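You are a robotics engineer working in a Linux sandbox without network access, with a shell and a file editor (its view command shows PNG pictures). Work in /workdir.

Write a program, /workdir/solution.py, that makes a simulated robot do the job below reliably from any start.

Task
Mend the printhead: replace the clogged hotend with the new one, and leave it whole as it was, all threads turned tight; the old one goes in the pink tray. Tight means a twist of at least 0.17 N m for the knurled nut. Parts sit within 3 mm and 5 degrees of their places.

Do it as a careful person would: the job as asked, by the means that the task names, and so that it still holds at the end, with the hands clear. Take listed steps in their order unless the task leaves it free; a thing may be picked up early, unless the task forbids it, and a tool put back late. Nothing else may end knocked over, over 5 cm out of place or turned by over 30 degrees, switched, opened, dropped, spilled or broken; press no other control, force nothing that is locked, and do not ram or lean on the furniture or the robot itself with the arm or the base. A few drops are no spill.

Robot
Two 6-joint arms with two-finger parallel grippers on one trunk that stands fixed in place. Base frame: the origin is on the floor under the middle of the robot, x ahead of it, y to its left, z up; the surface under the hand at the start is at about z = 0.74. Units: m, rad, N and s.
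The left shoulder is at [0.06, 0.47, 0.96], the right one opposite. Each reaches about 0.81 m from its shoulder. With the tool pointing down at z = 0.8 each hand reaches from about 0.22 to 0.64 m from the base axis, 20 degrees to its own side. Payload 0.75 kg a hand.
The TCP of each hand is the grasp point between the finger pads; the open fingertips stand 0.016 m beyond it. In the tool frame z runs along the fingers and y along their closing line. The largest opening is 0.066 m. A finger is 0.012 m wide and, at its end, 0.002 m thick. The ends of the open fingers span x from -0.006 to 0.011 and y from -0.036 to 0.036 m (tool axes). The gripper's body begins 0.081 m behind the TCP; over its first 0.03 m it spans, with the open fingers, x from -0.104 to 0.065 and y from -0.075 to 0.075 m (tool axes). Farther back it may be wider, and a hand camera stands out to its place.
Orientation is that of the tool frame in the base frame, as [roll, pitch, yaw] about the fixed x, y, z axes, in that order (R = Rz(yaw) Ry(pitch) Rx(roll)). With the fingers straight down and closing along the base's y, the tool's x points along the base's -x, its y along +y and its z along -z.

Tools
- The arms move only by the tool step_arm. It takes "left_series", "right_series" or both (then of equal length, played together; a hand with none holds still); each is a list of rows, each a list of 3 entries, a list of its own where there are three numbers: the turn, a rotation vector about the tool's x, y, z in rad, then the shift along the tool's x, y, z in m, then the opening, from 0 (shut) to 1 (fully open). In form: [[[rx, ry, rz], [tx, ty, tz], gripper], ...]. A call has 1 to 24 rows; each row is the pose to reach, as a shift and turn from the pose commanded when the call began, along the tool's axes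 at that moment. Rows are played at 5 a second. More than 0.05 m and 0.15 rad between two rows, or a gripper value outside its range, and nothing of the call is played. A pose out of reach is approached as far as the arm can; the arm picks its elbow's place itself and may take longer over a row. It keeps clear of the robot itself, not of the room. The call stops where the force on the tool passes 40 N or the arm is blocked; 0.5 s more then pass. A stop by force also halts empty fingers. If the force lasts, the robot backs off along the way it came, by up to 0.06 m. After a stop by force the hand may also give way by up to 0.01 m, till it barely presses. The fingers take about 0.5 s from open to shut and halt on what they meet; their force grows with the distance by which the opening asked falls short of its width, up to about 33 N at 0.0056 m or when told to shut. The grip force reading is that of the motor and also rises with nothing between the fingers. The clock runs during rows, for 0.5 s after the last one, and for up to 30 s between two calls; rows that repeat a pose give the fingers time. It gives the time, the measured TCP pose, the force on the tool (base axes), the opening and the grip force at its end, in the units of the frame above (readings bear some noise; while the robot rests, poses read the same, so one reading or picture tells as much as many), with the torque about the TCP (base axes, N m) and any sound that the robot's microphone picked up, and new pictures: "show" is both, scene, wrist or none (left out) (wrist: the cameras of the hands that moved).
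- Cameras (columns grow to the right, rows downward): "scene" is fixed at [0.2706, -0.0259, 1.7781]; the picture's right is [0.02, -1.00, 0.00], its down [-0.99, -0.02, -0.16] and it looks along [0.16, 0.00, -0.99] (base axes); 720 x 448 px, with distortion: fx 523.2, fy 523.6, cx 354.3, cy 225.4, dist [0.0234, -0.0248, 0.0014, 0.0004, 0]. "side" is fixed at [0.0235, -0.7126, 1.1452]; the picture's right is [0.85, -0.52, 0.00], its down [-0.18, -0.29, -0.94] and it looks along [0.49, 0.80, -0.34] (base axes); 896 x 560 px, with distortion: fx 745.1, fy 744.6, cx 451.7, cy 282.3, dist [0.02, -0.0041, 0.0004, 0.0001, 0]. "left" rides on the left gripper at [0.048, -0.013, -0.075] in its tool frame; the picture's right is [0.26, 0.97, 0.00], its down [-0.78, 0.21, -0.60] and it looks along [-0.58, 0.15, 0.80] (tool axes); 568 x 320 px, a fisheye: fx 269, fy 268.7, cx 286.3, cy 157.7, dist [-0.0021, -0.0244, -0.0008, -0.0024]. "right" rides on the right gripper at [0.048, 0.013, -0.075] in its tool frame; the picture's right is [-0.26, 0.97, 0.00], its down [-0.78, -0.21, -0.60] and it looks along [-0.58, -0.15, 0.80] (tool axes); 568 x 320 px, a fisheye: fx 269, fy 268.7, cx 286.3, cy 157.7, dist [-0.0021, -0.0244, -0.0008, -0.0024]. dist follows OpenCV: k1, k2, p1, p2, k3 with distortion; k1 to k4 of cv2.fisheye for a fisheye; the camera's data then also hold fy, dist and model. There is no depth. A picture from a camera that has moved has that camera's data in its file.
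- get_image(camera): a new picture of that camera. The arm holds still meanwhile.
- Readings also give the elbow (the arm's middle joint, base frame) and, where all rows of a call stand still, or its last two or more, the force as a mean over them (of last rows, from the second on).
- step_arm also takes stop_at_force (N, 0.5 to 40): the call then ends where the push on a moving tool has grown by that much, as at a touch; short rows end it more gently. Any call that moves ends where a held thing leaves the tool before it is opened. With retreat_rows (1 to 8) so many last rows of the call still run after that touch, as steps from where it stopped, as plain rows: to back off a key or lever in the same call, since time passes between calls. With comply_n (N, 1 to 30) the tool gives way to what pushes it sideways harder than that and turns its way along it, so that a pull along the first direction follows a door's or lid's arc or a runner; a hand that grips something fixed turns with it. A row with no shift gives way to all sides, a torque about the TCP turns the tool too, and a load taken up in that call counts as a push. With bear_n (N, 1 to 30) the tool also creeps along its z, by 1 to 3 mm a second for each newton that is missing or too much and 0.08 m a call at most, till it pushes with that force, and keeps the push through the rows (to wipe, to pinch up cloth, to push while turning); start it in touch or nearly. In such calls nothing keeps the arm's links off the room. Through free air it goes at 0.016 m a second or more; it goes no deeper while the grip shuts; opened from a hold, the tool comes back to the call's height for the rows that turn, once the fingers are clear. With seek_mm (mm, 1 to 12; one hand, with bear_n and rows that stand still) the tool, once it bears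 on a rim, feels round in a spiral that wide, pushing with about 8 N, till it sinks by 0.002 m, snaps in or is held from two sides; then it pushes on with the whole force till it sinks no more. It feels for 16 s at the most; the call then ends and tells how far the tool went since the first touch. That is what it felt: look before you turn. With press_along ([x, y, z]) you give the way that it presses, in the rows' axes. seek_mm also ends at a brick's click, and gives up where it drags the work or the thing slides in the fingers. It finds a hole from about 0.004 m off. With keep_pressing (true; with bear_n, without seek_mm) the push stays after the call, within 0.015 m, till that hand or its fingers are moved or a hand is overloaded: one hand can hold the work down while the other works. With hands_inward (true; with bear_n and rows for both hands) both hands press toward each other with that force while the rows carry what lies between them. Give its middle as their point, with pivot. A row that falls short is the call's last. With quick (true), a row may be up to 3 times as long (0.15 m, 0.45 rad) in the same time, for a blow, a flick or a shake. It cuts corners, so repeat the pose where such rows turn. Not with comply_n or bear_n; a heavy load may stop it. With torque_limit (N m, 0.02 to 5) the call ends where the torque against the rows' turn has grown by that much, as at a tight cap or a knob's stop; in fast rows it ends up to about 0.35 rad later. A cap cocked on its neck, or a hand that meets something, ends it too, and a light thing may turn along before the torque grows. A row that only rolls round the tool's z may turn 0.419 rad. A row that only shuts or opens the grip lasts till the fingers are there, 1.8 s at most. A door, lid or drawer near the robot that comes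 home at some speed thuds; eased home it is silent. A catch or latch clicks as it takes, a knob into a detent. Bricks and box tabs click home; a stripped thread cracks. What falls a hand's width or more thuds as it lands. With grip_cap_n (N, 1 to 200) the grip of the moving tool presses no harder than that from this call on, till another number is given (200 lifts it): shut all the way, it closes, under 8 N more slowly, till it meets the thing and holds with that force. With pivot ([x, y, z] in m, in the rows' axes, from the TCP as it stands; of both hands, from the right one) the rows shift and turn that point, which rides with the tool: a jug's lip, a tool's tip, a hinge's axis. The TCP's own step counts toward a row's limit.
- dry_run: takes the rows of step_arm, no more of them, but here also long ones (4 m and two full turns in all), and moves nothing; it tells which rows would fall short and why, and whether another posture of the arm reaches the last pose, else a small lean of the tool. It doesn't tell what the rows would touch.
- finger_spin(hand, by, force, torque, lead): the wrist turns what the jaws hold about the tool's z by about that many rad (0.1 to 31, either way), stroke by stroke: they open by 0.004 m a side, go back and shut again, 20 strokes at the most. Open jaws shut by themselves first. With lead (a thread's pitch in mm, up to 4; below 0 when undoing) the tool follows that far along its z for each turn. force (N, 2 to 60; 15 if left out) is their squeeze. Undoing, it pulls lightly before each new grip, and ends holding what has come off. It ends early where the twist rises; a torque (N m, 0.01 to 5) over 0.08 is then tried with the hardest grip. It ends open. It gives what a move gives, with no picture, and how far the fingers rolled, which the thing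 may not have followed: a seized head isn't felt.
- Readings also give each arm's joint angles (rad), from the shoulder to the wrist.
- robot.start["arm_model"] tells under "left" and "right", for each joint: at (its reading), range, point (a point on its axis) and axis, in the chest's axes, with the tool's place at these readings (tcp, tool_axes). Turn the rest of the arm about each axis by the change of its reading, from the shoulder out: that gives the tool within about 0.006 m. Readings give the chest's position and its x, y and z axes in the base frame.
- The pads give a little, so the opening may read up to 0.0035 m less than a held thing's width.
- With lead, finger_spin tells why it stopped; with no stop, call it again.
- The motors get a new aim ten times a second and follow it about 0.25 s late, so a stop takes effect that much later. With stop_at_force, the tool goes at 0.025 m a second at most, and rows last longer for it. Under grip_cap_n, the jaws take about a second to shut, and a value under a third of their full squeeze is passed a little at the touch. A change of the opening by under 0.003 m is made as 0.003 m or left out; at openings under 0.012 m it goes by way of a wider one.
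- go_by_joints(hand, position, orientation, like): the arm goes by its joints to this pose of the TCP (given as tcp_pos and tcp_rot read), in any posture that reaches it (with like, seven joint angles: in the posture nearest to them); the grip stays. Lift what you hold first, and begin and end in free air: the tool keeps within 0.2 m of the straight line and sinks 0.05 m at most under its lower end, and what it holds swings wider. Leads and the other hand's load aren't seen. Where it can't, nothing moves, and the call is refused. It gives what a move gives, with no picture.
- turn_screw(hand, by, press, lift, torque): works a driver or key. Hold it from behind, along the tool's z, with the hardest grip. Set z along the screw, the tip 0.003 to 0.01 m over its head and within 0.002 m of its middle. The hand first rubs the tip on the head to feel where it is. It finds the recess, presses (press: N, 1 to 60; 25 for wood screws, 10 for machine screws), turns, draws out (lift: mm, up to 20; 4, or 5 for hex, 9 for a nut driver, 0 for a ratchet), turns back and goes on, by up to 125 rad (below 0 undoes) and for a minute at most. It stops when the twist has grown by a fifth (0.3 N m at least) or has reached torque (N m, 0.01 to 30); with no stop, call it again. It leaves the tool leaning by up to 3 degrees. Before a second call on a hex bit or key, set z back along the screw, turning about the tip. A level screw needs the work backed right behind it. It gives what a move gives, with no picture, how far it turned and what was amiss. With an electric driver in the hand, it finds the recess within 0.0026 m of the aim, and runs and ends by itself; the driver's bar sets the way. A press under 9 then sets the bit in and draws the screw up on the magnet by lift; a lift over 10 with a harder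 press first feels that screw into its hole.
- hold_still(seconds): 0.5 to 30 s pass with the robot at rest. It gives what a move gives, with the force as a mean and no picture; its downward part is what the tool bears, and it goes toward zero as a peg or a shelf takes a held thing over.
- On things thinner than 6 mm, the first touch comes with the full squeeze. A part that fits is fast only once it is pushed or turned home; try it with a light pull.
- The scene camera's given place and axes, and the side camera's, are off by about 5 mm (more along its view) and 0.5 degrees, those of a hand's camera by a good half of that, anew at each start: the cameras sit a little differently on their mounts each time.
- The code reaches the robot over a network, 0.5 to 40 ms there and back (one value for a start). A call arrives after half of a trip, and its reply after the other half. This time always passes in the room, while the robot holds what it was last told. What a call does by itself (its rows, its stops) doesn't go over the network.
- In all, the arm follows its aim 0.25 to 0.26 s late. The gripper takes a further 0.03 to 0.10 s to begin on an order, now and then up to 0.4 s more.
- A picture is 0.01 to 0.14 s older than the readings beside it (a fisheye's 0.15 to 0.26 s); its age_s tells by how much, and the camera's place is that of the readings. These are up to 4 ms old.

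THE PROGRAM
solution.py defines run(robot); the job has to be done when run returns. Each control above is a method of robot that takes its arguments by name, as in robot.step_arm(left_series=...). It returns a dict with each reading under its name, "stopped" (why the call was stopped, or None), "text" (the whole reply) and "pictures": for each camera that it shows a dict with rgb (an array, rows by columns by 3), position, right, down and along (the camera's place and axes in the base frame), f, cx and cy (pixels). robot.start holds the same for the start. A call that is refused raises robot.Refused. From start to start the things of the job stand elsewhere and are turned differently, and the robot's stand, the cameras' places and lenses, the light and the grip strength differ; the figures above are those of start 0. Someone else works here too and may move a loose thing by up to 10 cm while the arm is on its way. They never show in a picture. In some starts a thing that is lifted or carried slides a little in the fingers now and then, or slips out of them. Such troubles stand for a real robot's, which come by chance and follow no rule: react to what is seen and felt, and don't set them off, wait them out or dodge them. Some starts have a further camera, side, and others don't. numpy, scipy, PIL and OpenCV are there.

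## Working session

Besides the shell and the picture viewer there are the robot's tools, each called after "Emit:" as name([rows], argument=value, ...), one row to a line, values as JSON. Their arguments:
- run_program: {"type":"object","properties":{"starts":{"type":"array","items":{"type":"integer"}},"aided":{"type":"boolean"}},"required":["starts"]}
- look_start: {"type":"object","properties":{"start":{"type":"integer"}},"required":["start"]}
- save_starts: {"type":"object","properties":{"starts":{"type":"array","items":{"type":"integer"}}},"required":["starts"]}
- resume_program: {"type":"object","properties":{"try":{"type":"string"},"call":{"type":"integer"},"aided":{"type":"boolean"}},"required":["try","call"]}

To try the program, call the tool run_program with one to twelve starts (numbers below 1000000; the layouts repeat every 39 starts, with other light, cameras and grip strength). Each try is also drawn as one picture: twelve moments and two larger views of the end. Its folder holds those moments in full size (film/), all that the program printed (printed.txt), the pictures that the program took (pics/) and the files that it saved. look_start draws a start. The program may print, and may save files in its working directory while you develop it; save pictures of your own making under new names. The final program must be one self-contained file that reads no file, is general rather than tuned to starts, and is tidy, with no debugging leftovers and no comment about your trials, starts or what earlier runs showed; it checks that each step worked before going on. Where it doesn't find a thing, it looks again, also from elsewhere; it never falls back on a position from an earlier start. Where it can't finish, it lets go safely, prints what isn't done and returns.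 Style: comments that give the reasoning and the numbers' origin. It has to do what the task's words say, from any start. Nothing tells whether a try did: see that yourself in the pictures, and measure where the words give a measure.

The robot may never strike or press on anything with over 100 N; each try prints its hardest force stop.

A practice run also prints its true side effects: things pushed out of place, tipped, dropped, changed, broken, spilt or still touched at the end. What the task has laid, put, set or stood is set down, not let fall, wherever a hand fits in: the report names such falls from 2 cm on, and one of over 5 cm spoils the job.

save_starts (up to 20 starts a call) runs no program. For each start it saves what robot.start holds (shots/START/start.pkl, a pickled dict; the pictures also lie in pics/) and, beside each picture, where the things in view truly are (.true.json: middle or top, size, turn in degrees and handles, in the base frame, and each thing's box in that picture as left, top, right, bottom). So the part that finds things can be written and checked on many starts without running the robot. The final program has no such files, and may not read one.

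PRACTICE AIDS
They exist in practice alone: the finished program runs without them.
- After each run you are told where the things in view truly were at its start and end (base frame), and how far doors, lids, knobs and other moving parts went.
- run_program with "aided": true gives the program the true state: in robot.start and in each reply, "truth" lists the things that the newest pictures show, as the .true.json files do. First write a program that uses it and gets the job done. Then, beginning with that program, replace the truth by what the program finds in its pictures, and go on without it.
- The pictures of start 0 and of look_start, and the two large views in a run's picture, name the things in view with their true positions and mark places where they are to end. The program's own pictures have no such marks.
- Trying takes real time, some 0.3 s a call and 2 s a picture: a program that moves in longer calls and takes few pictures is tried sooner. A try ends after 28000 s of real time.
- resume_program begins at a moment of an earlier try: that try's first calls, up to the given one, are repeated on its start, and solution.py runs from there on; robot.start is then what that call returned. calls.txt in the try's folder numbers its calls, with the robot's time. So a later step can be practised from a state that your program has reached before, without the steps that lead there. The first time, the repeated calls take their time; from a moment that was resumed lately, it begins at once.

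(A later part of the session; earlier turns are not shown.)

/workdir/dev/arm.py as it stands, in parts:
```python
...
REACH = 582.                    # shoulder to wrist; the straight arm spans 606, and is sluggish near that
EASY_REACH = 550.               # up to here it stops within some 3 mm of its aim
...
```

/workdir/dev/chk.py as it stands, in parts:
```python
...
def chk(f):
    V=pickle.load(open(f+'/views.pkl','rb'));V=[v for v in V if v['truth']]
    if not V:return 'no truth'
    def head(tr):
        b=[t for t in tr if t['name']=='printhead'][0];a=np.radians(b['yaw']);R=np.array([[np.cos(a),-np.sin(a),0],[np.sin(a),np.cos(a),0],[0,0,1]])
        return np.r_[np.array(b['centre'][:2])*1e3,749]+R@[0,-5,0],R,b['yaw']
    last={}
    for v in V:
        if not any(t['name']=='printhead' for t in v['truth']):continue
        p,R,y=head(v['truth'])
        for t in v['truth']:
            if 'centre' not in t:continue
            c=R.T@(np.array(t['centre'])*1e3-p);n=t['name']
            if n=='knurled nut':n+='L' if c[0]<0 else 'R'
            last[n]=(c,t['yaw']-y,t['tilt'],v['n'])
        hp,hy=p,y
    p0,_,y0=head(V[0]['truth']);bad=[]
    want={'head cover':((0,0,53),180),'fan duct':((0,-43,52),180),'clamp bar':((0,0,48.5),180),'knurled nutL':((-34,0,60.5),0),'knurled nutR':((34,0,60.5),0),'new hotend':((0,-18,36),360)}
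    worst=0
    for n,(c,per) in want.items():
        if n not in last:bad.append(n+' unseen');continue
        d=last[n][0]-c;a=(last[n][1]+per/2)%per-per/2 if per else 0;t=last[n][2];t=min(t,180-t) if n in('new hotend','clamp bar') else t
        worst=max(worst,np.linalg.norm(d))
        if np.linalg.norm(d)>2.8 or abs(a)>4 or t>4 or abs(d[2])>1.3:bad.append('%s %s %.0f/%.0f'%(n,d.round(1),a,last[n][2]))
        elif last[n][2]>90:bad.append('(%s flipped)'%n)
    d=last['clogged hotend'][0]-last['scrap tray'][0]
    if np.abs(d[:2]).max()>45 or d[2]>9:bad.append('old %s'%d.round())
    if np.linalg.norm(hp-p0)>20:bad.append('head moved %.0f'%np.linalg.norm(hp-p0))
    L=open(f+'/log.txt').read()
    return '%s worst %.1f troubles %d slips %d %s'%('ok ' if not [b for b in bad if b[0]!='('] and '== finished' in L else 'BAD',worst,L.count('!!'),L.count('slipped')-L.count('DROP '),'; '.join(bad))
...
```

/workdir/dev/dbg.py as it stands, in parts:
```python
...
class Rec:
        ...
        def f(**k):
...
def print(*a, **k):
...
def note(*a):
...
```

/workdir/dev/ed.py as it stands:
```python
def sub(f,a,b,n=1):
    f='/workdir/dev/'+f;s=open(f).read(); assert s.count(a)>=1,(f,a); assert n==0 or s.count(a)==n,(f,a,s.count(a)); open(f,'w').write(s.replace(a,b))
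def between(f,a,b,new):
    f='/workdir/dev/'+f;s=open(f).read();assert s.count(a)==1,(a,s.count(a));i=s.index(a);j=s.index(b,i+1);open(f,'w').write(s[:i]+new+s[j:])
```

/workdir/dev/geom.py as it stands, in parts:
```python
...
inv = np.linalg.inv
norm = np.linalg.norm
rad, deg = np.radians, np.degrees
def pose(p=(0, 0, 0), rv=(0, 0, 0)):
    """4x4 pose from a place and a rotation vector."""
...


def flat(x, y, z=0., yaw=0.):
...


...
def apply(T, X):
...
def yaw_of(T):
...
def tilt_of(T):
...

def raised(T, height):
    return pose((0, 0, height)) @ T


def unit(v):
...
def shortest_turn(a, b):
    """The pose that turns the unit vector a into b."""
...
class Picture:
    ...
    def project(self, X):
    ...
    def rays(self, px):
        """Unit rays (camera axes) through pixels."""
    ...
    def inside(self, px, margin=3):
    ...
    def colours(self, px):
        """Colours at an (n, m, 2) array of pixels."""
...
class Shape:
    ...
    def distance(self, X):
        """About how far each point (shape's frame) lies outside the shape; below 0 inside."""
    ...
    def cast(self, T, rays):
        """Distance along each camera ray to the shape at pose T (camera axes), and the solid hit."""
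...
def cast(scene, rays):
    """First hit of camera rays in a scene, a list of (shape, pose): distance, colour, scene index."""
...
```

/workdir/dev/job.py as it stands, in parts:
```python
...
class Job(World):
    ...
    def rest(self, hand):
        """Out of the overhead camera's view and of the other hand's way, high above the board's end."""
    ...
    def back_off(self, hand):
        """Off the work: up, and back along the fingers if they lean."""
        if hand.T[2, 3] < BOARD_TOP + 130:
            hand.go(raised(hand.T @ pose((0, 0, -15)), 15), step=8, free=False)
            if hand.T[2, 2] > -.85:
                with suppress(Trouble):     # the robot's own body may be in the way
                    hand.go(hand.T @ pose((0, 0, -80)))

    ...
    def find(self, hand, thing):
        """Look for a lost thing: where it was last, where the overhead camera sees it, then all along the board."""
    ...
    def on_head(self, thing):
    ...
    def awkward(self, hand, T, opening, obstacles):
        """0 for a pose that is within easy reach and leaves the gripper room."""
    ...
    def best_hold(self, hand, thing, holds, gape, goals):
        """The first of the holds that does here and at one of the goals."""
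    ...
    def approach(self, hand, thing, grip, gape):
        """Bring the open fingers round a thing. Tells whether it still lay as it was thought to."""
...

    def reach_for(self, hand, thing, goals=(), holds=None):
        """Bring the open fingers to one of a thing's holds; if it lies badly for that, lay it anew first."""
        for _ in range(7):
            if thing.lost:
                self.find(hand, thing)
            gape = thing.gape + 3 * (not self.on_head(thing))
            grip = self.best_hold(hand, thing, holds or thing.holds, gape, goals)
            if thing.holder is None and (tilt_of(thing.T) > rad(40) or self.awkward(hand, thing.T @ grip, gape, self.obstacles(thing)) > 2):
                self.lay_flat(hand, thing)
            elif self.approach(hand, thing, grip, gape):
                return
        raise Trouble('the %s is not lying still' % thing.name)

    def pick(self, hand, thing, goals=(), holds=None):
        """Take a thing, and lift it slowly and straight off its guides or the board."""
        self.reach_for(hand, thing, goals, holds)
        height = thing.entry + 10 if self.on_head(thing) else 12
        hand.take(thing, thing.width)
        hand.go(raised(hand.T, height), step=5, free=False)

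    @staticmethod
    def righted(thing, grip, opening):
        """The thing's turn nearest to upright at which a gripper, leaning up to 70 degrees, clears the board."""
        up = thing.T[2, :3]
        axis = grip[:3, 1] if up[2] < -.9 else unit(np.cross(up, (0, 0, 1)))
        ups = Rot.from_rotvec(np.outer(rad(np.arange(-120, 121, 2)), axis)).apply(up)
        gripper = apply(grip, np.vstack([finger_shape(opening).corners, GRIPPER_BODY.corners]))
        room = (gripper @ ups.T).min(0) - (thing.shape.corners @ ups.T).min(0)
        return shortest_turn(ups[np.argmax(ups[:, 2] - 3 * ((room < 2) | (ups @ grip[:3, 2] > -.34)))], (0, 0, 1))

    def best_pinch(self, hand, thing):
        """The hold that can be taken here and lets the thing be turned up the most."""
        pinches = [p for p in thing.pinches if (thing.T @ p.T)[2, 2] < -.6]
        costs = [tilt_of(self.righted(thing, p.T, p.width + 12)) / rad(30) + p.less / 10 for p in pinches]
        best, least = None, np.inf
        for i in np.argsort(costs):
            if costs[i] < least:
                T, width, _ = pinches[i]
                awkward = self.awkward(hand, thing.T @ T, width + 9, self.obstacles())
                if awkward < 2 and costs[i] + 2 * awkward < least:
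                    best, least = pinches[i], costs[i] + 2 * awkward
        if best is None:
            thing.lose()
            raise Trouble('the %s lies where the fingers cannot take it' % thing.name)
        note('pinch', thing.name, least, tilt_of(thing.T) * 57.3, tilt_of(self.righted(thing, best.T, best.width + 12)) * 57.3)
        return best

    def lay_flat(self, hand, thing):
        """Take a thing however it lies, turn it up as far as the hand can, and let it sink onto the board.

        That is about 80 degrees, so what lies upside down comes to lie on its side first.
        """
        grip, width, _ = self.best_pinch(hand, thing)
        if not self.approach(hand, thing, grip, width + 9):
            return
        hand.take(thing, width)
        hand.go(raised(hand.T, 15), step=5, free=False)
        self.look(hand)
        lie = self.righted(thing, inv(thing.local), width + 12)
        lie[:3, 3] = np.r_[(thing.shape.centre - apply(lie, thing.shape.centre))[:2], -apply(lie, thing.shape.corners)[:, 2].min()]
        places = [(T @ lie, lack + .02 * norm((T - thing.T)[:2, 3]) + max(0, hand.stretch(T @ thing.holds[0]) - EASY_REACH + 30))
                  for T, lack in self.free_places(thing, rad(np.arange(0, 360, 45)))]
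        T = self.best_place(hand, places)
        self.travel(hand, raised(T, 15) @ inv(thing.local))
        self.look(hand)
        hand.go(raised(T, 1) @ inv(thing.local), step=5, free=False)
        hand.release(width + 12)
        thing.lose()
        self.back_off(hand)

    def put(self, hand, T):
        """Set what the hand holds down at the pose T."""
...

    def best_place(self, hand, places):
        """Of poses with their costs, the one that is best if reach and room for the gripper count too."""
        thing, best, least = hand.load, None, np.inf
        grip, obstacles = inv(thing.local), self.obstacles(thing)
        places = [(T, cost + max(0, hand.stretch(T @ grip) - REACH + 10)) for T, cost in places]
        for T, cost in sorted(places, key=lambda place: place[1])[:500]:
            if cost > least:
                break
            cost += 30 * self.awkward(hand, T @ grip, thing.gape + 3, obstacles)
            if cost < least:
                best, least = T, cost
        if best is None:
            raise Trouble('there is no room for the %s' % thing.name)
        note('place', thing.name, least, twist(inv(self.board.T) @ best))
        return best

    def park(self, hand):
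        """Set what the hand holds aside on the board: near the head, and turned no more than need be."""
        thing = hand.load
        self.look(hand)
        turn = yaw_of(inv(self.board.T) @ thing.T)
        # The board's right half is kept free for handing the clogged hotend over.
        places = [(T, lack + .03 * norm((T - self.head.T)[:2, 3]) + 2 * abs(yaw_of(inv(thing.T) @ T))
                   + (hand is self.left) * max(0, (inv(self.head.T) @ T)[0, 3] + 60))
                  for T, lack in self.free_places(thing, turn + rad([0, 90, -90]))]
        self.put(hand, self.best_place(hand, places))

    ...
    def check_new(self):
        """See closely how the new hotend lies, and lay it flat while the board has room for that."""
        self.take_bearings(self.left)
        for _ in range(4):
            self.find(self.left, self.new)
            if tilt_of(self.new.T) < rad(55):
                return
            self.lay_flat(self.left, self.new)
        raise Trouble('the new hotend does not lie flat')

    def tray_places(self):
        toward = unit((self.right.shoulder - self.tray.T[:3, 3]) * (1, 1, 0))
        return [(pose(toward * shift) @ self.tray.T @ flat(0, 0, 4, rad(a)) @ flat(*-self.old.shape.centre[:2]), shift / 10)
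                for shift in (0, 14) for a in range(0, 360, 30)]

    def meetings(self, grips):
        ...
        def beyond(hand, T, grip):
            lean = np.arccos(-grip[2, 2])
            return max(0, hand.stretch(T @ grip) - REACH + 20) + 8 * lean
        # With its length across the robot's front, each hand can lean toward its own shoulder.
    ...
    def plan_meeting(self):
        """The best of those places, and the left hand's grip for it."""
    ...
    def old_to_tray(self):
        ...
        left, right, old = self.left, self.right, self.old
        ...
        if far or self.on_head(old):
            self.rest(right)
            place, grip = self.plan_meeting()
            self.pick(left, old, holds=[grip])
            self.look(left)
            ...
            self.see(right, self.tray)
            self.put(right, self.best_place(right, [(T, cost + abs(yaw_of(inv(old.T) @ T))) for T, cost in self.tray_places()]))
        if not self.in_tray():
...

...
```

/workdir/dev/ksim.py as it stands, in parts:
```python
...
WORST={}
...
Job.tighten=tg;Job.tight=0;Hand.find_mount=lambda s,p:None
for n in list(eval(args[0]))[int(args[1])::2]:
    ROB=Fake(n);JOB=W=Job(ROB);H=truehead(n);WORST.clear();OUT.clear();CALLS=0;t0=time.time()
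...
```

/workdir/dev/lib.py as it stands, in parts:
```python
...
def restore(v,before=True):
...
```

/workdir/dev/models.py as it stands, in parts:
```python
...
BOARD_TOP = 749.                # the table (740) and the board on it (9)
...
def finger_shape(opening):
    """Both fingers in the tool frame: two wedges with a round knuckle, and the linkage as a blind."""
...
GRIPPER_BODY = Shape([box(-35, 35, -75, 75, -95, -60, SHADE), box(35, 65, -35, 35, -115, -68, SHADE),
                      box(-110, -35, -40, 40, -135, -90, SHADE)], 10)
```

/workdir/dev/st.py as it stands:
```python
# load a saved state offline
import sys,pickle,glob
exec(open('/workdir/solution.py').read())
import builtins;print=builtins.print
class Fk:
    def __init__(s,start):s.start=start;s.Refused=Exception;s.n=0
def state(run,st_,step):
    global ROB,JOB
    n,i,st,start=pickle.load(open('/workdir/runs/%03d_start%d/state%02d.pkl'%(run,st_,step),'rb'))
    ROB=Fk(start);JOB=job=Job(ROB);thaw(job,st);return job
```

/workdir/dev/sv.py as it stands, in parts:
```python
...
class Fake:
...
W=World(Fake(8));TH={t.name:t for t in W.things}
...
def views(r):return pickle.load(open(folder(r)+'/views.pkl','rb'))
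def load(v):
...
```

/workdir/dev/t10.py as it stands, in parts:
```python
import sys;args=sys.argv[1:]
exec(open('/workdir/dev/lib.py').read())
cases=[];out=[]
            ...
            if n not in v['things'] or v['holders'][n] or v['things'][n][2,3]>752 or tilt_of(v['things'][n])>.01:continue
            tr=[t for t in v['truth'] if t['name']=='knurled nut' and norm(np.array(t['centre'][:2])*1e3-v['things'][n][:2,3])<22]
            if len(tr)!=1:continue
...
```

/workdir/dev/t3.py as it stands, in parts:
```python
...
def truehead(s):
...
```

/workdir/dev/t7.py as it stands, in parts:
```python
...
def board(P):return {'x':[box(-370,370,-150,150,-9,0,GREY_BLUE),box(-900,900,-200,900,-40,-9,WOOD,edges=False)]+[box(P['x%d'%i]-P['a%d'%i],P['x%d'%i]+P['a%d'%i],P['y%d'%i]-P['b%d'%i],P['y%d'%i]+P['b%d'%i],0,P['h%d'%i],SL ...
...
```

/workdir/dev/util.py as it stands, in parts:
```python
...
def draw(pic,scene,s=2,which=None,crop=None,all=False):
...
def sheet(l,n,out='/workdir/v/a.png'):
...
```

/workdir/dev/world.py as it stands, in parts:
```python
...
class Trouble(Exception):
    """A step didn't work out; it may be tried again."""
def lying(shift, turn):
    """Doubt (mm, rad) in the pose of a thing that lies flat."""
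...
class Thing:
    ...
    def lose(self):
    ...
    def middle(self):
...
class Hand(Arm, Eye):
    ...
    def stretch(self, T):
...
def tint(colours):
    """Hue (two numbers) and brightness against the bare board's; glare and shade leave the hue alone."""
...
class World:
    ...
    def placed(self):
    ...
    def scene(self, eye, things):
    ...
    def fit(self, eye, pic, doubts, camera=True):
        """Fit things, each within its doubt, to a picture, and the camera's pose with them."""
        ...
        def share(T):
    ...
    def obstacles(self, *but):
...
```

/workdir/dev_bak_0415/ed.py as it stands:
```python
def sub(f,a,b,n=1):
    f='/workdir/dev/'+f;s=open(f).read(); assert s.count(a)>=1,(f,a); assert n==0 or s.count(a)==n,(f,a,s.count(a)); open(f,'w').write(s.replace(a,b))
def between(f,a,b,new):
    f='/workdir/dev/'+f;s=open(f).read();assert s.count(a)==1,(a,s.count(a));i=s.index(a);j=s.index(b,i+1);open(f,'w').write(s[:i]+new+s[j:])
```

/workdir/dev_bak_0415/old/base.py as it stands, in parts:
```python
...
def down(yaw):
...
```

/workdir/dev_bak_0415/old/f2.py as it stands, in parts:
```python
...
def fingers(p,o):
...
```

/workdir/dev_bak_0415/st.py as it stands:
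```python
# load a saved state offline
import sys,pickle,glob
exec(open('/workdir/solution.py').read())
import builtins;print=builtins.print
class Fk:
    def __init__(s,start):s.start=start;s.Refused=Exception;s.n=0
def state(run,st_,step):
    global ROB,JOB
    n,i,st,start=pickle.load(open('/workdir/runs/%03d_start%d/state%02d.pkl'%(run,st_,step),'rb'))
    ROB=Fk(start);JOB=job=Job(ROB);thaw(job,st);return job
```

```bash
cd /workdir; cat > /tmp/e.py <<'E'
exec(open('/workdir/dev/ed.py').read())
between('job.py',"    def reach_for(","    def pick(",'''    def find_flat(self, hand, thing):
        """Know where a thing lies, and have it right side up."""
        for _ in range(7):
            if thing.lost:
                self.find(hand, thing)
            if tilt_of(thing.T) < rad(40):
                return
            self.lay_flat(hand, thing)
        raise Trouble('the %s does not come to lie flat' % thing.name)

    def reach_for(self, hand, thing, goals=(), holds=None):
        """Bring the open fingers to one of a thing's holds; if it lies badly for that, lay it anew first."""
        for tries in range(6):
            self.find_flat(hand, thing)
            gape = thing.gape + 3 * (not self.on_head(thing))
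            grip = self.best_hold(hand, thing, holds or thing.holds, gape, goals)
            # A tight place is given two tries, since the gripper's shape is drawn a little large.
            if thing.holder is None and self.awkward(hand, thing.T @ grip, gape, self.obstacles(thing) * (tries > 1)) > 2:
                self.lay_flat(hand, thing)
            elif self.approach(hand, thing, grip, gape):
                return
        raise Trouble('the %s is not lying still' % thing.name)

''')
between('job.py',"""        for _ in range(4):
            self.find(self.left, self.new)""","    def tray_places","""        self.new.lose()
        self.find_flat(self.left, self.new)

""")
sub('job.py',"""            self.rest(right)
            place, grip = self.plan_meeting()""","""            self.rest(right)
            self.find_flat(left, old)
            place, grip = self.plan_meeting()""")
s=open('/workdir/dev/ksim.py').read()
head=s[:s.index('for n in list(eval')]
open('/workdir/dev/ksim2.py','w').write(head+'''
def fall(th):
    t=deg(tilt_of(th.T));up=th.T[2,:3];n=th.name;ax=unit(np.cross((0,0,1),up))
    if 'nut' in n:e=0 if t<40 else 51 if t<70 else 90 if t<115 else 180
    elif n=='cover':e=0 if t<22 else 90 if t<122 else 180
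    elif n=='fan duct':e=(0 if t<77 else 180) if abs(up[0])>abs(up[1]) else 0 if t<68 else 102 if t<125 else 180
    elif n=='clamp bar':e=0 if t<61 else 90
    else:e=0 if t<52 else 90
    if abs(e-t)>.01:
        R=th.T@pose(rv=-ax*rad(e-t));th.T=raised(R,BOARD_TOP-apply(R,th.shape.corners)[:,2].min());SEQ.append('%.0f>%d'%(t,e))
def search(s,eye,pic,thing,near,radius,share=0):thing.lost=False;fall(thing);return True
Job.search=search;rng=np.random.default_rng(int(args[1]))
KINDS=[('nuts',r) for r in (90,51,180)]+[('cover',90),('cover',180),('duct',102),('duct',180),('bar',90),('new',-1),('old',-1)]
for k,n in enumerate(list(eval(args[0]))[int(args[1])::2]):
  for kind,r in KINDS:
    ROB=Fake(n);JOB=W=Job(ROB);H=truehead(n);WORST.clear();OUT.clear();CALLS=0;t0=time.time();SEQ=[]
    for h in (W.left,W.right):h.sag=h.sag*0;h.play=h.play*0;h.follow=(lambda f:lambda path,opening=None,free=True,**k:f(path,opening,False,**k))(h.follow)
    for t,T in ((W.board,H),(W.head,H),(W.tray,H@flat(270,-80))):t.T=T;t.lost=False
    W.first_place=W.work_place=H;STEP=0;W.rest(W.left);W.rest(W.right);th=getattr(W,kind);th=th[0] if kind=='nuts' else th
    for t in (W.cover,W.duct):t.lose()
    R=pose(rv=(0,np.pi/2,0) if r<0 else (rad(r),0,0));R=pose(-apply(R,th.shape.centre)*(1,1,0)-(0,0,apply(R,th.shape.corners)[:,2].min()))@R
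    while True:
        xy=rng.uniform((-260,-120),(-40,120));th.holder=None;th.lost=False;th.T=H@flat(*xy,0,rng.uniform(0,6.28))@R
        if min(o.shape.distance(apply(inv(o.T)@th.T,th.shape.points)+(0,0,.5)).min() for o in (W.head,W.board))>.2:break
    try:W.reach_for(W.left,th);res='ok'
    except Trouble as e:res='TROUBLE %s'%e
    if res!='ok' or len(SEQ)>1+(r==180) or WORST or V:print(n,kind,r,xy,res,SEQ,'%.0fs'%(time.time()-t0),'|',' ; '.join(OUT),'|',' ; '.join('%s %.0f'%(k[1],v) for k,v in WORST.items()),flush=True)
''')
E
python3 /tmp/e.py; time dev/par ksim2.py "[1,8]" v | cut -c1-260
```

```text
Traceback (most recent call last):
  File "/workdir/dev/ksim2.py", line 65, in <module>
    W.first_place=W.work_place=H;STEP=0;W.rest(W.left);W.rest(W.right);th=getattr(W,kind);th=th[0] if kind=='nuts' else th
                                        ~~~~~~^^^^^^^^
  File "<string>", line 1242, in rest
  File "<string>", line 1236, in travel
  File "<string>", line 827, in go
  File "/workdir/dev/ksim2.py", line 63, in <lambda>
    for h in (W.left,W.right):h.sag=h.sag*0;h.play=h.play*0;h.follow=(lambda f:lambda path,opening=None,free=True,**k:f(path,opening,False,**k))(h.follow)
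                                                                                                                      ~^^^^^^^^^^^^^^^^^^^^^^^^
  File "<string>", line 2113, in follow
ValueError: The truth value of an array with more than one element is ambiguous. Use a.any() or a.all()
Traceback (most recent call last):
  File "/workdir/dev/ksim2.py", line 65, in <module>
    W.first_place=W.work_place=H;STEP=0;W.rest(W.left);W.rest(W.right);th=getattr(W,kind);th=th[0] if kind=='nuts' else th
                                        ~~~~~~^^^^^^^^
  File "<string>", line 1242, in rest
  File "<string>", line 1236, in travel
  File "<string>", line 827, in go
  File "/workdir/dev/ksim2.py", line 63, in <lambda>
    for h in (W.left,W.right):h.sag=h.sag*0;h.play=h.play*0;h.follow=(lambda f:lambda path,opening=None,free=True,**k:f(path,opening,False,**k))(h.follow)
                                                                                                                      ~^^^^^^^^^^^^^^^^^^^^^^^^
  File "<string>", line 2113, in follow
ValueError: The truth value of an array with more than one element is ambiguous. Use a.any() or a.all()
real	0m0.379s
user	0m0.640s
sys	0m0.060s
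```

```bash
cd /workdir; cat dev/t3.py; dev/build; time dev/par ksim2.py "[1,8]" v | cut -c1-260
```

```text
import sys;exec(open('/workdir/dev/st.py').read())
import json
note=lambda *a:None
print0=print
def truth(s):return json.load(open('/workdir/shots/%d/pics/000_scene.true.json'%s))['things']
def truehead(s):
    for t in truth(s):
        if t['name']=='print head kit board':return flat(t['centre'][0]*1e3,t['centre'][1]*1e3,749,rad(t['yaw']))
class Fake:
    def __init__(s,n):s.start=pickle.load(open('/workdir/shots/%d/start.pkl'%n,'rb'));s.n=0;s.truth=None;s.pic=s.start['pictures']
    def get_image(s,camera):return s.start
def e(T,H):return twist(inv(H)@T)[[0,1,5]]*[1,1,57.3]
World.fit=_fit
if __name__=='__main__' and sys.argv[0].endswith('t3.py'):
  np.set_printoptions(precision=0)
  for s in eval(sys.argv[1]):
    ROB=Fake(s);JOB=W=Job(ROB);H=truehead(s);t1=time.time();W.rest=lambda h:None
    try:W.survey()
    except Exception as x:print(s,'fail',repr(x)[:80]);continue
    print(s,e(W.head.T,H),e(W.board.T,W.head.T),end=' ')
    for th,nm,off in ((W.new,'new hotend',18),(W.tray,'scrap tray',0)):
        t=[t for t in truth(s) if t['name']==nm]
        if not t:print('| n/a',end=' ');continue
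        T=W.board.T@inv(H)@flat(*(np.array(t[0]['centre'])*1e3),rad(t[0]['yaw']))@flat(0,off)
        print('|',nm[:3],'--' if th.lost else e(th.T,T),end=' ')
    print('%.1f'%(time.time()-t1))
1 nuts 90 [-120.  -55.] ok [] 1s | place left nut 0.1 [-120.  -50.    0.    0.    0.   -0.] | left hits board -1 ; left hits printhead -1 ; left hits right nut -1 ; left hits clamp bar -1 ; left hits clogged hotend -1
1 nuts 51 [-256.   75.] ok ['1>0'] 1s | place left nut 0.1 [-250.   80.    0.    1.    1.   90.] | left hits board -1 ; left hits printhead -1
1 nuts 180 [-127.   55.] ok ['82>90', '14>0'] 6s | place left nut 0.1 [-137.   63.   11.  109.  -45.  136.] ; place left nut 2.2 [-142.   61.    2.   20.   -8.  179.] | left hits board -41 ; left hits printhead -41 ; left hits clamp bar -19 ; left hits clogged
1 cover 90 [-221.   87.] ok ['26>90', '18>0'] 2s | place cover 0.7 [-260.   60.    7.   20.   20.   88.] ; place cover 0.2 [-257.   60.    5.   14.   14.   89.] | left hits board -28
1 cover 180 [-194.  -19.] ok ['60>90', '18>0'] 2s | place cover 1.1 [-270.  -20.   15.   47.   47.   81.] ; place cover 0.0 [-270.  -13.    5.   18.    0.   -0.] | left hits board -28 ; left limit2 2 ; left hits printhead -28
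1 duct 102 [-233.   41.] ok ['38>0'] 3s | place fan duct 49.1 [-245.   40.   11.   30.  -30.  -86.] | left hits board -16 ; left limit4 6
1 duct 180 [-125.  -28.] ok ['70>0'] 1s | place fan duct 0.1 [-120.  -38.   33.  -54.   54.   78.] | left hits board -4 ; left hits printhead -4 ; left hits left nut -4 ; left hits clamp bar -4 ; left hits clogged hotend -4
1 bar 90 [-109.  -27.] ok ['46>0'] 3s | place clamp bar 49.9 [-123.  -20.    6.   36.   36.   85.] | load hits printhead 1
1 new -1 [-101.    6.] ok [] 1s | place new hotend 0.1 [-122.  -10.    0.   -0.   -0.  -90.] | left hits board -43 ; left hits printhead -43 ; left hits left nut -43 ; left hits right nut -43 ; left hits clamp bar -43 ; left hits clogged hotend -43
1 old -1 [-153.   93.] ok ['4>0'] 1s | place clogged hotend 0.5 [-131.  108.    1.   -0.    4.   -0.] | left hits board -46 ; left hits printhead -36 ; left hits clamp bar -17 ; left hits left nut -11
8 nuts 90 [-147.  108.] ok ['6>0'] 2s | place left nut 0.5 [-151.   89.    1.    3.    7.  135.] | 
8 nuts 51 [-254.   61.] ok ['1>0'] 1s | place left nut 0.1 [-250.   60.    0.   -1.   -0.   45.] | left hits board -26 ; left hits printhead -26
8 nuts 180 [-187.   69.] ok ['82>90', '4>0'] 3s | place left nut 0.1 [-196.   65.   11.  -22.   81.   37.] ; place left nut 0.1 [-200.   70.    1.   -1.    4.   45.] | left hits board -3 ; left hits printhead -3 ; left hits clamp bar -3 ; left hits clogged hot
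8 cover 90 [-215.  -57.] ok ['18>0'] 1s | place cover 1.0 [-247.  -60.    5.   14.   14.   89.] | 
8 cover 180 [-198.   -4.] ok ['60>90', '18>0'] 2s | place cover 1.0 [-270.    0.   15.   47.   47.   81.] ; place cover 0.0 [-277.    0.    5.   14.   14.   89.] | left hits board -7 ; left hits printhead -7 ; left hits left nut -7 ; left hits clamp bar -7 ; l
8 duct 102 [-146.  -92.] ok ['38>0'] 3s | place fan duct 48.8 [-145. -100.   11.   30.   30.   86.] | 
8 duct 180 [-251.    7.] ok ['60>0'] 1s | place fan duct 0.1 [-250.    3.   31.  -47.  -47.  -81.] | left limit2 4
8 bar 90 [-246.   34.] ok ['46>0'] 3s | place clamp bar 49.8 [-243.   40.    6.   36.   36.   85.] | 
8 new -1 [-130.  -58.] ok [] 1s | place new hotend 0.0 [-120.  -42.    0.   -0.    0.   -0.] | 
8 old -1 [-148.    3.] ok [] 1s | place clogged hotend 0.1 [-130.    8.    0.   -0.    0.    0.] | 
real	0m24.237s
user	0m44.261s
sys	0m0.570s
```

```bash
cd /workdir; cat > /tmp/e.py <<'E'
exec(open('/workdir/dev/ed.py').read())
sub('job.py',"""            if hand.T[2, 2] > -.85:
                with suppress(Trouble):     # the robot's own body may be in the way
""","""            if hand is self.right and hand.T[2, 2] > -.85:
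                with suppress(Trouble):     # the robot's own body may be in the way
""")
sub('job.py','''"""Off the work: up, and back along the fingers if they lean."""''','''"""Off the work: up, and back along the fingers. A leaning right hand goes on back, from under the left one."""''')
between('job.py',"    @staticmethod\n    def righted","    def lay_flat",'''    @staticmethod
    def righted(thing, grip, opening):
        """How far a gripper can turn a thing up and still clear the board: a cost, and the thing's turn then.

        From a tilt of 12 degrees anything sinks flat, so that more isn't worth leaning the hand for.
        """
        up = thing.T[2, :3]
        axis = grip[:3, 1] if up[2] < -.9 else unit(np.cross(up, (0, 0, 1)))
        ups = Rot.from_rotvec(np.outer(rad(np.arange(-120, 121, 2)), axis)).apply(up)
        gripper = apply(grip, np.vstack([finger_shape(opening).corners, GRIPPER_BODY.corners]))
        room = (gripper @ ups.T).min(0) - (thing.shape.corners @ ups.T).min(0)
        tilt, lean = deg(np.arccos(np.clip([ups[:, 2], -ups @ grip[:3, 2]], -1, 1)))
        cost = np.maximum(tilt, 12) / 30 + (lean / 90) ** 2 + 9 * ((room < 2.5) | (lean > 70))
        return cost.min(), shortest_turn(ups[cost.argmin()], (0, 0, 1))

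    def best_pinch(self, hand, thing):
        """The hold that can be taken here and lets the thing be turned up the most."""
        def cost(pinch):
            lean = np.arccos(-(thing.T @ pinch.T)[2, 2])
            return self.righted(thing, pinch.T, pinch.width + 12)[0] + (lean / rad(90)) ** 2 + pinch.less / 10
        best, least = None, np.inf
        for pinch in sorted((p for p in thing.pinches if -1 < (thing.T @ p.T)[2, 2] < -.6), key=cost):
            if cost(pinch) > least:
                break
            awkward = max(self.awkward(hand, thing.T @ pinch.T @ pose((0, 0, -back)), pinch.width + 9, self.obstacles())
                          for back in (0, 48))
            if awkward < 2 and cost(pinch) + 2 * awkward < least:
                best, least = pinch, cost(pinch) + 2 * awkward
        if best is None:
            thing.lose()
            raise Trouble('the %s lies where the fingers cannot take it' % thing.name)
        note('pinch', thing.name, least, tilt_of(thing.T) * 57.3, tilt_of(self.righted(thing, best.T, best.width + 12)[1]) * 57.3)
        return best

''')
sub('job.py',"""            lean = np.arccos(-(thing.T @ pinch.T)[2, 2])
            return self.righted(thing, pinch.T, pinch.width + 12)[0] + (lean / rad(90)) ** 2 + pinch.less / 10
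""","""            return self.righted(thing, pinch.T, pinch.width + 12)[0] + (lean_of(thing.T @ pinch.T) / rad(90)) ** 2 + pinch.less / 10
""")
sub('job.py',"if -1 < (thing.T @ p.T)[2, 2] < -.6)","if lean_of(thing.T @ p.T) < rad(53))")
sub('job.py',"""            lean = np.arccos(-grip[2, 2])
            return max(0, hand.stretch(T @ grip) - REACH + 20) + 8 * lean""","""            return max(0, hand.stretch(T @ grip) - REACH + 20) + 8 * lean_of(grip)""")
sub('geom.py',"def raised(",'''def lean_of(T):
    """A tool's angle from pointing straight down."""
    return np.pi - tilt_of(T)


def raised(''')
sub('job.py',"lie = self.righted(thing, inv(thing.local), width + 12)\n","lie = self.righted(thing, inv(thing.local), width + 12)[1]\n")
sub('job.py',"        T = self.best_place(hand, places)\n","        T = self.best_place(hand, places, width + 12)\n")
sub('job.py',"def best_place(self, hand, places):","def best_place(self, hand, places, opening):")
sub('job.py',"self.awkward(hand, T @ grip, thing.gape + 3, obstacles)\n            if cost < least","self.awkward(hand, T @ grip, opening, obstacles)\n            if cost < least")
sub('job.py',"self.put(hand, self.best_place(hand, places))","self.put(hand, self.best_place(hand, places, thing.gape + 3))")
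sub('job.py',"""            self.put(right, self.best_place(right, [(T, cost + abs(yaw_of(inv(old.T) @ T))) for T, cost in self.tray_places()]))""",
"""            places = [(T, cost + abs(yaw_of(inv(old.T) @ T))) for T, cost in self.tray_places()]
            self.put(right, self.best_place(right, places, old.gape + 3))""")
E
python3 /tmp/e.py; grep -A3 "^def tilt_of" dev/geom.py; dev/build; time dev/par ksim2.py "range(0,39,3)" | cut -c1-260
```

```text
def tilt_of(T):
    return np.arccos(np.clip(T[2, 2], -1, 1))


0 cover 90 [-221.   87.] ok ['30>90', '18>0'] 2s |  | 
0 bar 90 [-109.  -27.] ok ['58>0'] 1s |  | load hits printhead 1
0 old -1 [-153.   93.] ok ['30>0'] 1s |  | left limit1 3 ; left stretch -5
6 cover 180 [-132.  -48.] ok ['60>90', '18>0'] 2s |  | left limit5 5
6 duct 102 [-216.  106.] ok ['40>0'] 1s |  | left hits board -35 ; left hits printhead -35
12 nuts 51 [-56. 112.] ok ['11>0'] 1s |  | left hits board -9 ; left hits printhead -9 ; left hits right nut -6 ; left hits clamp bar -9 ; left hits clogged hotend -9
12 nuts 180 [-70. 115.] ok ['82>90', '48>51', '11>0'] 5s |  | left hits board -20 ; left hits printhead -20 ; left hits right nut -20 ; left hits clamp bar -20 ; left hits clogged hotend -20
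12 duct 180 [-245.   82.] ok ['70>0'] 1s |  | left hits board -5 ; left hits printhead -5
18 nuts 90 [-129.   84.] ok ['16>0'] 1s |  | left hits board -6 ; left hits printhead -6 ; left hits clamp bar -6 ; left hits clogged hotend -6
18 nuts 51 [-171.   98.] ok ['11>0'] 1s |  | left hits board -8 ; left hits printhead -8 ; left hits clamp bar -8 ; left hits clogged hotend -8
18 cover 180 [-152.  114.] TROUBLE the cover does not come to lie flat ['60>90', '30>90', '30>90', '30>90', '30>90', '30>90'] 8s |  | 
18 duct 102 [-113.   52.] ok ['38>0'] 1s |  | left hits board -0 ; left hits printhead -0 ; left hits left nut -0 ; left hits right nut -0 ; left hits clamp bar -0 ; left hits clogged hotend -0
18 duct 180 [-173.   98.] ok ['70>0'] 1s |  | left hits board -18 ; left hits printhead -18 ; left hits left nut -18 ; left hits clamp bar -18 ; left hits clogged hotend -4
24 cover 180 [-91. 100.] ok ['82>90', '18>0'] 2s |  | load hits printhead 1
30 nuts 90 [-220.  111.] ok ['12>0'] 1s |  | left hits board -3 ; left hits printhead -3
30 duct 180 [-96.  84.] ok ['70>0'] 1s |  | load hits printhead 1
36 old -1 [-102.   35.] ok ['12>0'] 1s |  | load hits printhead 1
3 nuts 90 [-147.  108.] ok ['12>0'] 1s |  | left hits board -2 ; left hits printhead -2 ; left hits clamp bar -2 ; left hits clogged hotend -2
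3 nuts 51 [-254.   61.] ok ['11>0'] 1s |  | left hits board -16 ; left hits printhead -16
3 nuts 180 [-187.   69.] ok ['82>90', '18>0'] 4s |  | left hits board -24 ; left hits printhead -24 ; left hits clamp bar -24
3 cover 90 [-215.  -57.] ok ['18>0'] 1s |  | left hits board -2
9 nuts 90 [-227.   77.] ok ['12>0'] 1s |  | left hits board -15 ; left hits printhead -15
9 nuts 180 [-218. -100.] ok ['82>90', '12>0'] 4s |  | left hits board -7 ; left hits printhead -7
9 cover 180 [-108.  -77.] ok ['76>90', '18>0'] 2s |  | load hits printhead 1
15 new -1 [ -61. -116.] ok ['12>0'] 1s |  | left hits board -9 ; left hits printhead -9 ; left hits left nut -9 ; left hits right nut -6 ; left hits clamp bar -9 ; left hits clogged hotend -9
27 bar 90 [-230.  116.] ok ['58>0'] 1s |  | left hits board -0 ; left hits printhead -0
33 bar 90 [-108.   80.] ok ['58>0'] 1s |  | load hits printhead 2
real	2m7.988s
user	3m43.749s
sys	0m3.347s
```

```bash
cd /workdir; cat > /tmp/e.py <<'E'
exec(open('/workdir/dev/ed.py').read())
sub('job.py',"""        places = [(T @ lie, lack + .02 * norm((T - thing.T)[:2, 3]) + max(0, hand.stretch(T @ thing.holds[0]) - EASY_REACH + 30))
""","""        # Near the board's middle line and well within reach, the hand is free to lean any way next time.
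        places = [(T @ lie, lack + .02 * norm((T - thing.T)[:2, 3]) + .1 * abs((inv(self.board.T) @ T)[1, 3] + 20)
                   + max(0, hand.stretch(T @ thing.holds[0]) - EASY_REACH + 30))
""")
E
python3 /tmp/e.py; dev/build; dev/par ksim2.py "[18,12,3,9]" | cut -c1-200; cat > dev/t11.py <<'E'
# search for a thing in recorded views, compared with the truth
import sys;args=sys.argv[1:]
exec(open('/workdir/dev/lib.py').read())
k=np.array([1,1,1,57.3,57.3,57.3]);np.set_printoptions(precision=0)
note=lambda *a:None
TN={'cover':'head cover','left nut':'knurled nut','right nut':'knurled nut'};ims=[]
for r,n,name in eval(args[0])[int(args[1])::2]:
    v=min(views(r),key=lambda v:abs(v['n']-n));eye,pic=restore(v,False);th=TH[name]
    tr=[t for t in v['truth'] if t['name']==TN.get(name,name)];tr=max(tr,key=lambda t:t['tilt']);c=np.array(tr['centre'])*1e3
    if name not in v['things']:th.T=flat(*c[:2],749)
    th.lose();t=time.time();ok=W.search(eye,pic,th,c+(20,-20,0),150 if eye is not W.overhead else 400,.45 if eye is not W.overhead else .25)
    f=W.fit(eye,pic,{th:lying(1,.01)},False) if ok else None
    print(r,v['n'],v['eye'],name,ok,'off',th.middle()[:3,3]-c,'tilt %.0f/%d'%(deg(tilt_of(th.T)),tr['tilt']),f and '%.2f/%d'%(f.share[0],f.count[0]),'%.0fs'%(time.time()-t))
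    sc=W.scene(eye,W.placed());im=draw(pic,sc,1,[W.placed().index(th)] if ok else []);cv2.putText(im,str(v['n']),(2,14),0,.5,(0,255,255),1);ims.append(cv2.resize(im,(568,320)))
pickle.dump(ims,open('/tmp/im%s.pkl'%args[1],'wb'))
E
cat > /tmp/sh.py <<'E'
exec(open('/workdir/dev/lib.py').read())
a,b=[pickle.load(open('/tmp/im%d.pkl'%i,'rb')) for i in (0,1)];sheet([x for p in zip(a,b+[b[0]*0]) for x in p][:len(a)+len(b)],3)
E
grep -n " s \| s$" runs/038_start463/log.txt | head -3 | cut -c1-60; python3 - <<'E'
import pickle
for s,lo,hi in((463,803,835),(465,44,70),(473,160,180)):print([(v['n'],v['eye'][0]) for v in pickle.load(open('/workdir/runs/038_start%d/views.pkl'%s,'rb')) if lo<v['n']<hi])
E
```

```text
18 nuts 180 [-127.   55.] ok ['82>90', '14>0'] 4s |  | left limit5 5
18 cover 90 [-221.   87.] ok ['22>90', '18>0'] 2s |  | 
18 bar 90 [-109.  -27.] ok ['58>0'] 1s |  | load hits printhead 1
3 duct 102 [-216.  106.] ok ['40>0'] 1s |  | left hits board -14 ; left hits printhead -14
3 bar 90 [-163.  109.] ok ['58>0'] 1s |  | left hits board -10 ; left hits printhead -10 ; left hits left nut -10 ; left hits clogged hotend -10
9 cover 180 [-108.  -77.] ok ['76>90', '18>0'] 2s |  | load hits printhead 1
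6:    4 s head 0.88/896 [-2.7 -4.2 -0.   0.   0.   0.1] brd 
401:    810 s head 0.82/1116 brd 0.94/1156 | cam 1.9 0.1 w 0
415:    832 s head 0.83/1133 brd 0.92/1123 | cam 1.0 0.1 w 0
[(806, 'l'), (808, 'l'), (810, 's'), (813, 'l'), (816, 'l'), (818, 'l'), (820, 'l'), (822, 'l'), (824, 'l'), (828, 'l'), (830, 'l'), (832, 's')]
[(48, 'l'), (50, 'l'), (52, 's'), (54, 'l'), (56, 'l'), (58, 'l'), (61, 'l'), (63, 'l'), (65, 'l'), (68, 'l')]
[(163, 'l'), (165, 'l'), (168, 'l'), (170, 'l'), (172, 'l'), (174, 'l'), (176, 'l'), (178, 'l')]
```

```bash
cd /workdir; dev/par t11.py "[((38,463),n,'cover') for n in (808,810,818,822,824)]+[((38,465),n,'cover') for n in (50,52,54,65,435)]+[((38,473),165,'left nut'),((38,458),162,'left nut'),((37,447),146,'left nut')]"; python3 /tmp/sh.py
```

```text
(38, 463) 808 left cover False off [0. 0. 3.] tilt 0/90 None 3s
(38, 463) 818 left cover False off [0. 0. 3.] tilt 0/90 None 3s
(38, 463) 824 left cover False off [-267.  -59.    7.] tilt 2/90 None 3s
(38, 465) 52 scene cover True off [ -2.  -2. -21.] tilt 0/160 0.82/442 7s
(38, 465) 65 left cover True off [  16. -121.  -18.] tilt 87/160 0.67/358 11s
(38, 473) 165 left left nut True off [-7.  4. -0.] tilt 90/90 0.81/296 36s
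(37, 447) 146 left left nut True off [-5. -0.  0.] tilt 180/180 0.88/288 8s
(38, 463) 810 scene cover True off [ 3. 25.  0.] tilt 90/90 0.73/601 7s
(38, 463) 822 left cover False off [0. 0. 3.] tilt 0/90 None 3s
(38, 465) 50 left cover False off [  0.   0. -21.] tilt 0/160 None 11s
(38, 465) 54 left cover True off [-5. -2.  4.] tilt 152/160 0.71/391 11s
(38, 465) 435 left cover True off [-1. -1. -3.] tilt 178/180 0.87/328 9s
(38, 458) 162 left left nut True off [  6. -15.   0.] tilt 180/180 0.97/277 35s
```

View /workdir/v/a.png

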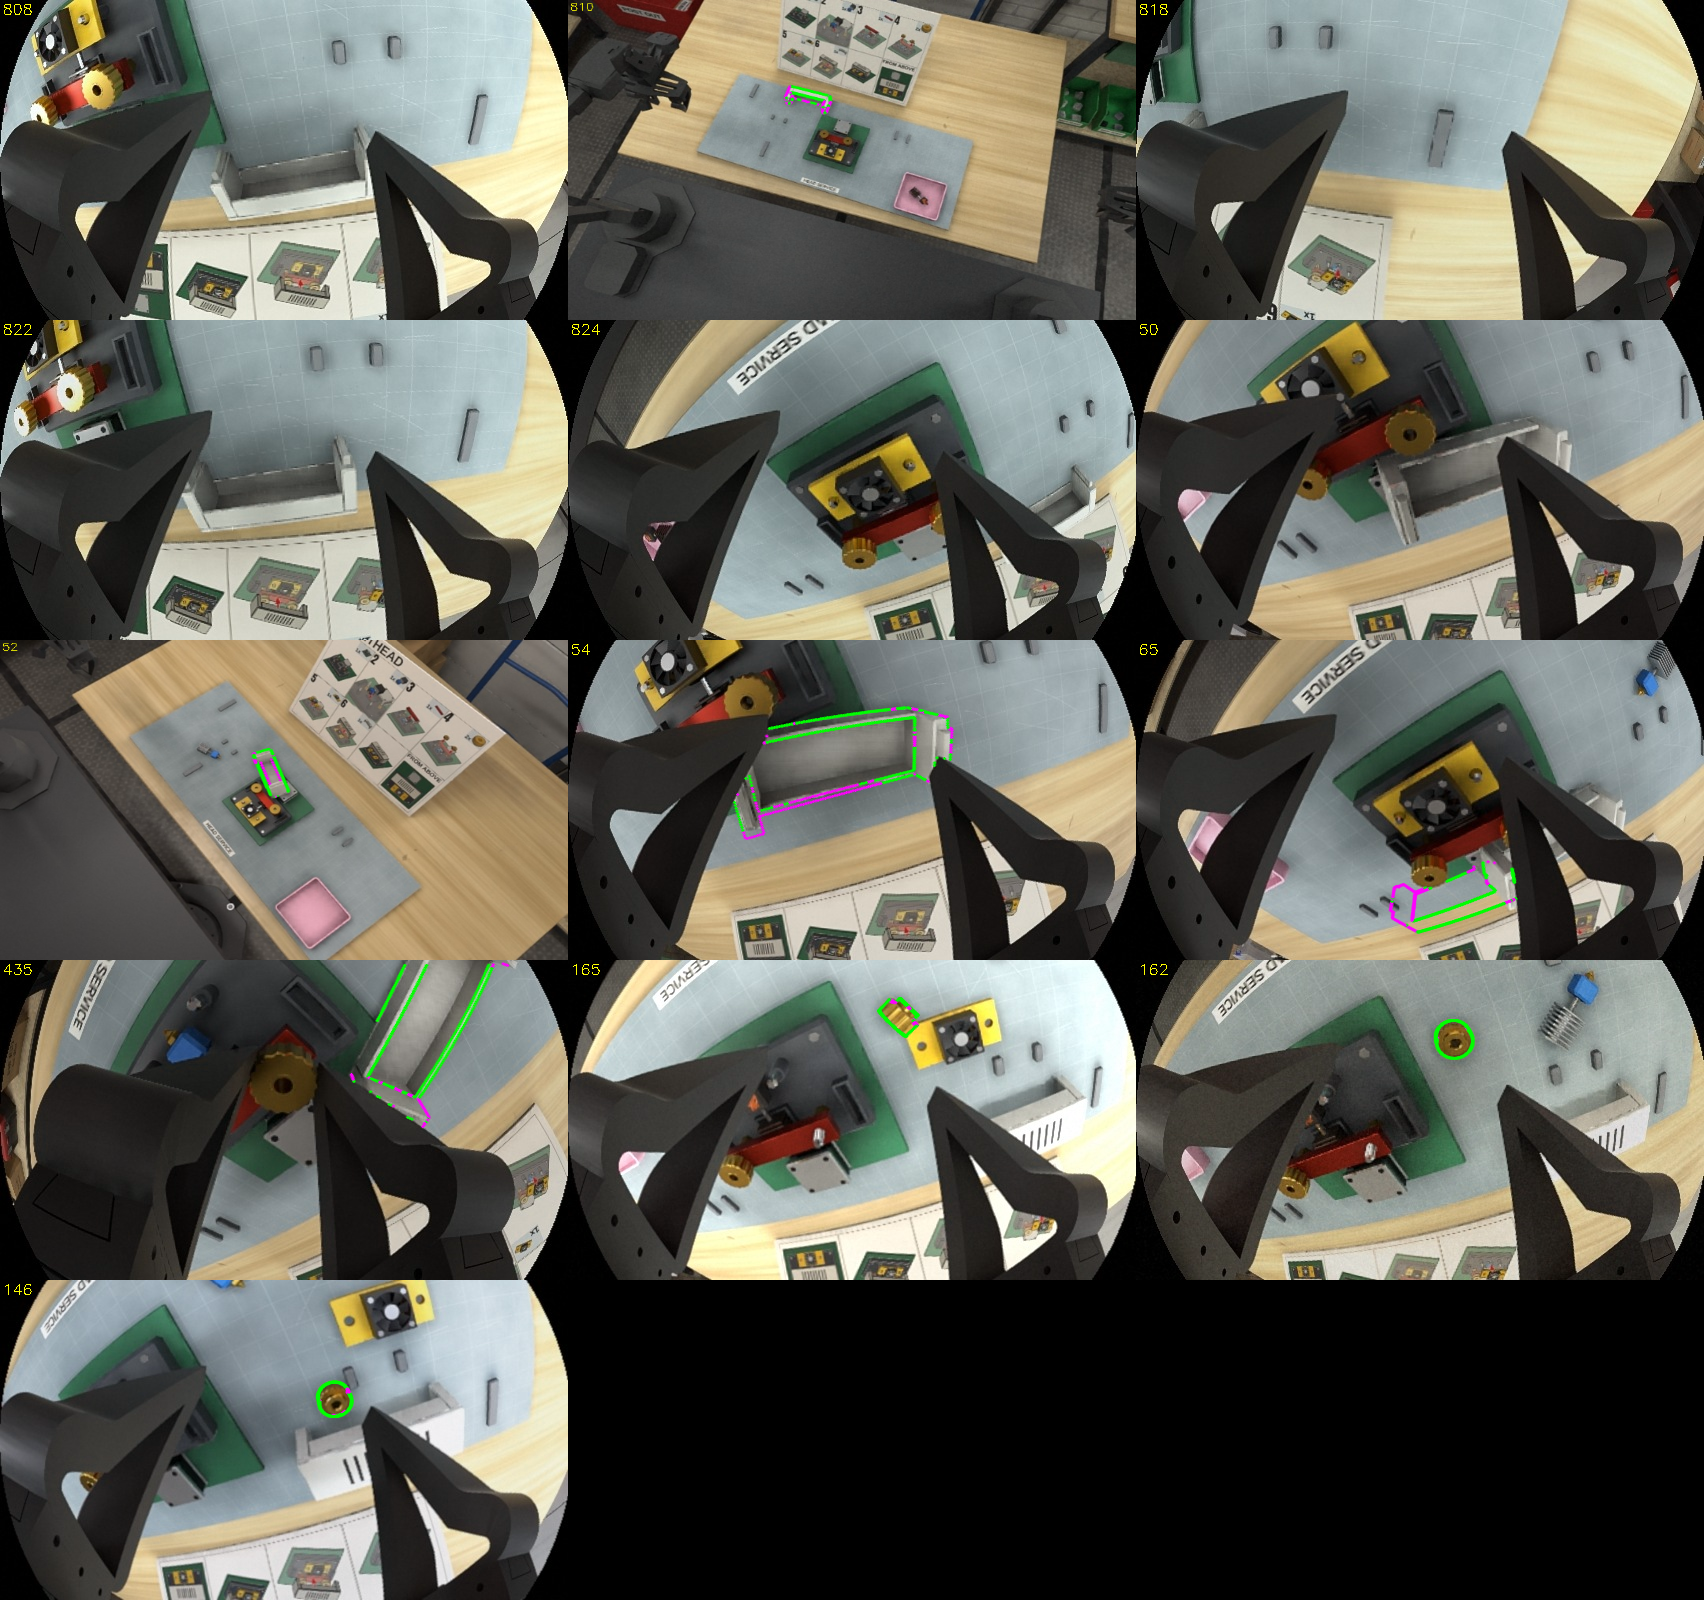

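```bash
cd /workdir; cat > /tmp/z.py <<'E'
exec(open('/workdir/dev/lib.py').read())
note=lambda *a:None
def stat(eye,pic,thing):
    things = W.placed()
    px = pic.project(apply(inv(eye.camera) @ thing.T, thing.shape.corners))
    px = np.mgrid[0:1:16j, 0:1:16j].reshape(2, -1).T * np.ptp(px, axis=0) + px.min(0)
    px = px[pic.inside(px)]
    if not len(px):return None
    _, colour, index = cast(W.scene(eye, things), pic.rays(px))
    want, seen = tint(np.nan_to_num(colour)[None])[0, :, :2], tint(pic.colours(px[None]))[0, :, :2]
    m=index == things.index(thing)
    return np.percentile(norm(seen-want,axis=1)[m],[50,70,85]) if m.sum()>30 else None
o={'left':[],'scene':[]}
for f in sorted(glob.glob('/workdir/runs/03[57]_*')):
    r=(int(f[14:17]),int(f[23:]))
    for v in [v for v in views(r) if v['eye']!='right' and 'cover' in v['things']][1::9]+[v for v in views(r) if v['eye']=='scene'][1:2]:
        eye,pic=restore(v,False);s=stat(eye,pic,W.cover)
        if s is not None:o[v['eye']].append(s)
for k in o:print(k,len(o[k]),np.percentile(o[k],[50,90,98,100],axis=0).T)
for r,n in [((38,465),54),((38,465),435),((38,465),65),((38,463),810),((38,465),52)]:
    v=min(views(r),key=lambda v:abs(v['n']-n));eye,pic=restore(v,False);th=W.cover;c=np.array([t for t in v['truth'] if t['name']=='head cover'][0]['centre'])*1e3
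    th.lose();W.search(eye,pic,th,c+(20,-20,0),150,.3);print(n,stat(eye,pic,th))
E
python3 /tmp/z.py
```

```text
left 84 [[0.06 0.09 0.15 0.16]
 [0.08 0.13 0.16 0.19]
 [0.1  0.15 0.18 0.22]]
scene 48 [[0.06 0.1  0.12 0.12]
 [0.07 0.11 0.13 0.13]
 [0.08 0.12 0.14 0.14]]
54 [0.03 0.04 0.06]
435 [0.05 0.06 0.07]
65 [0.22 0.24 0.49]
810 [0.04 0.07 0.1 ]
52 [0.03 0.04 0.1 ]
```

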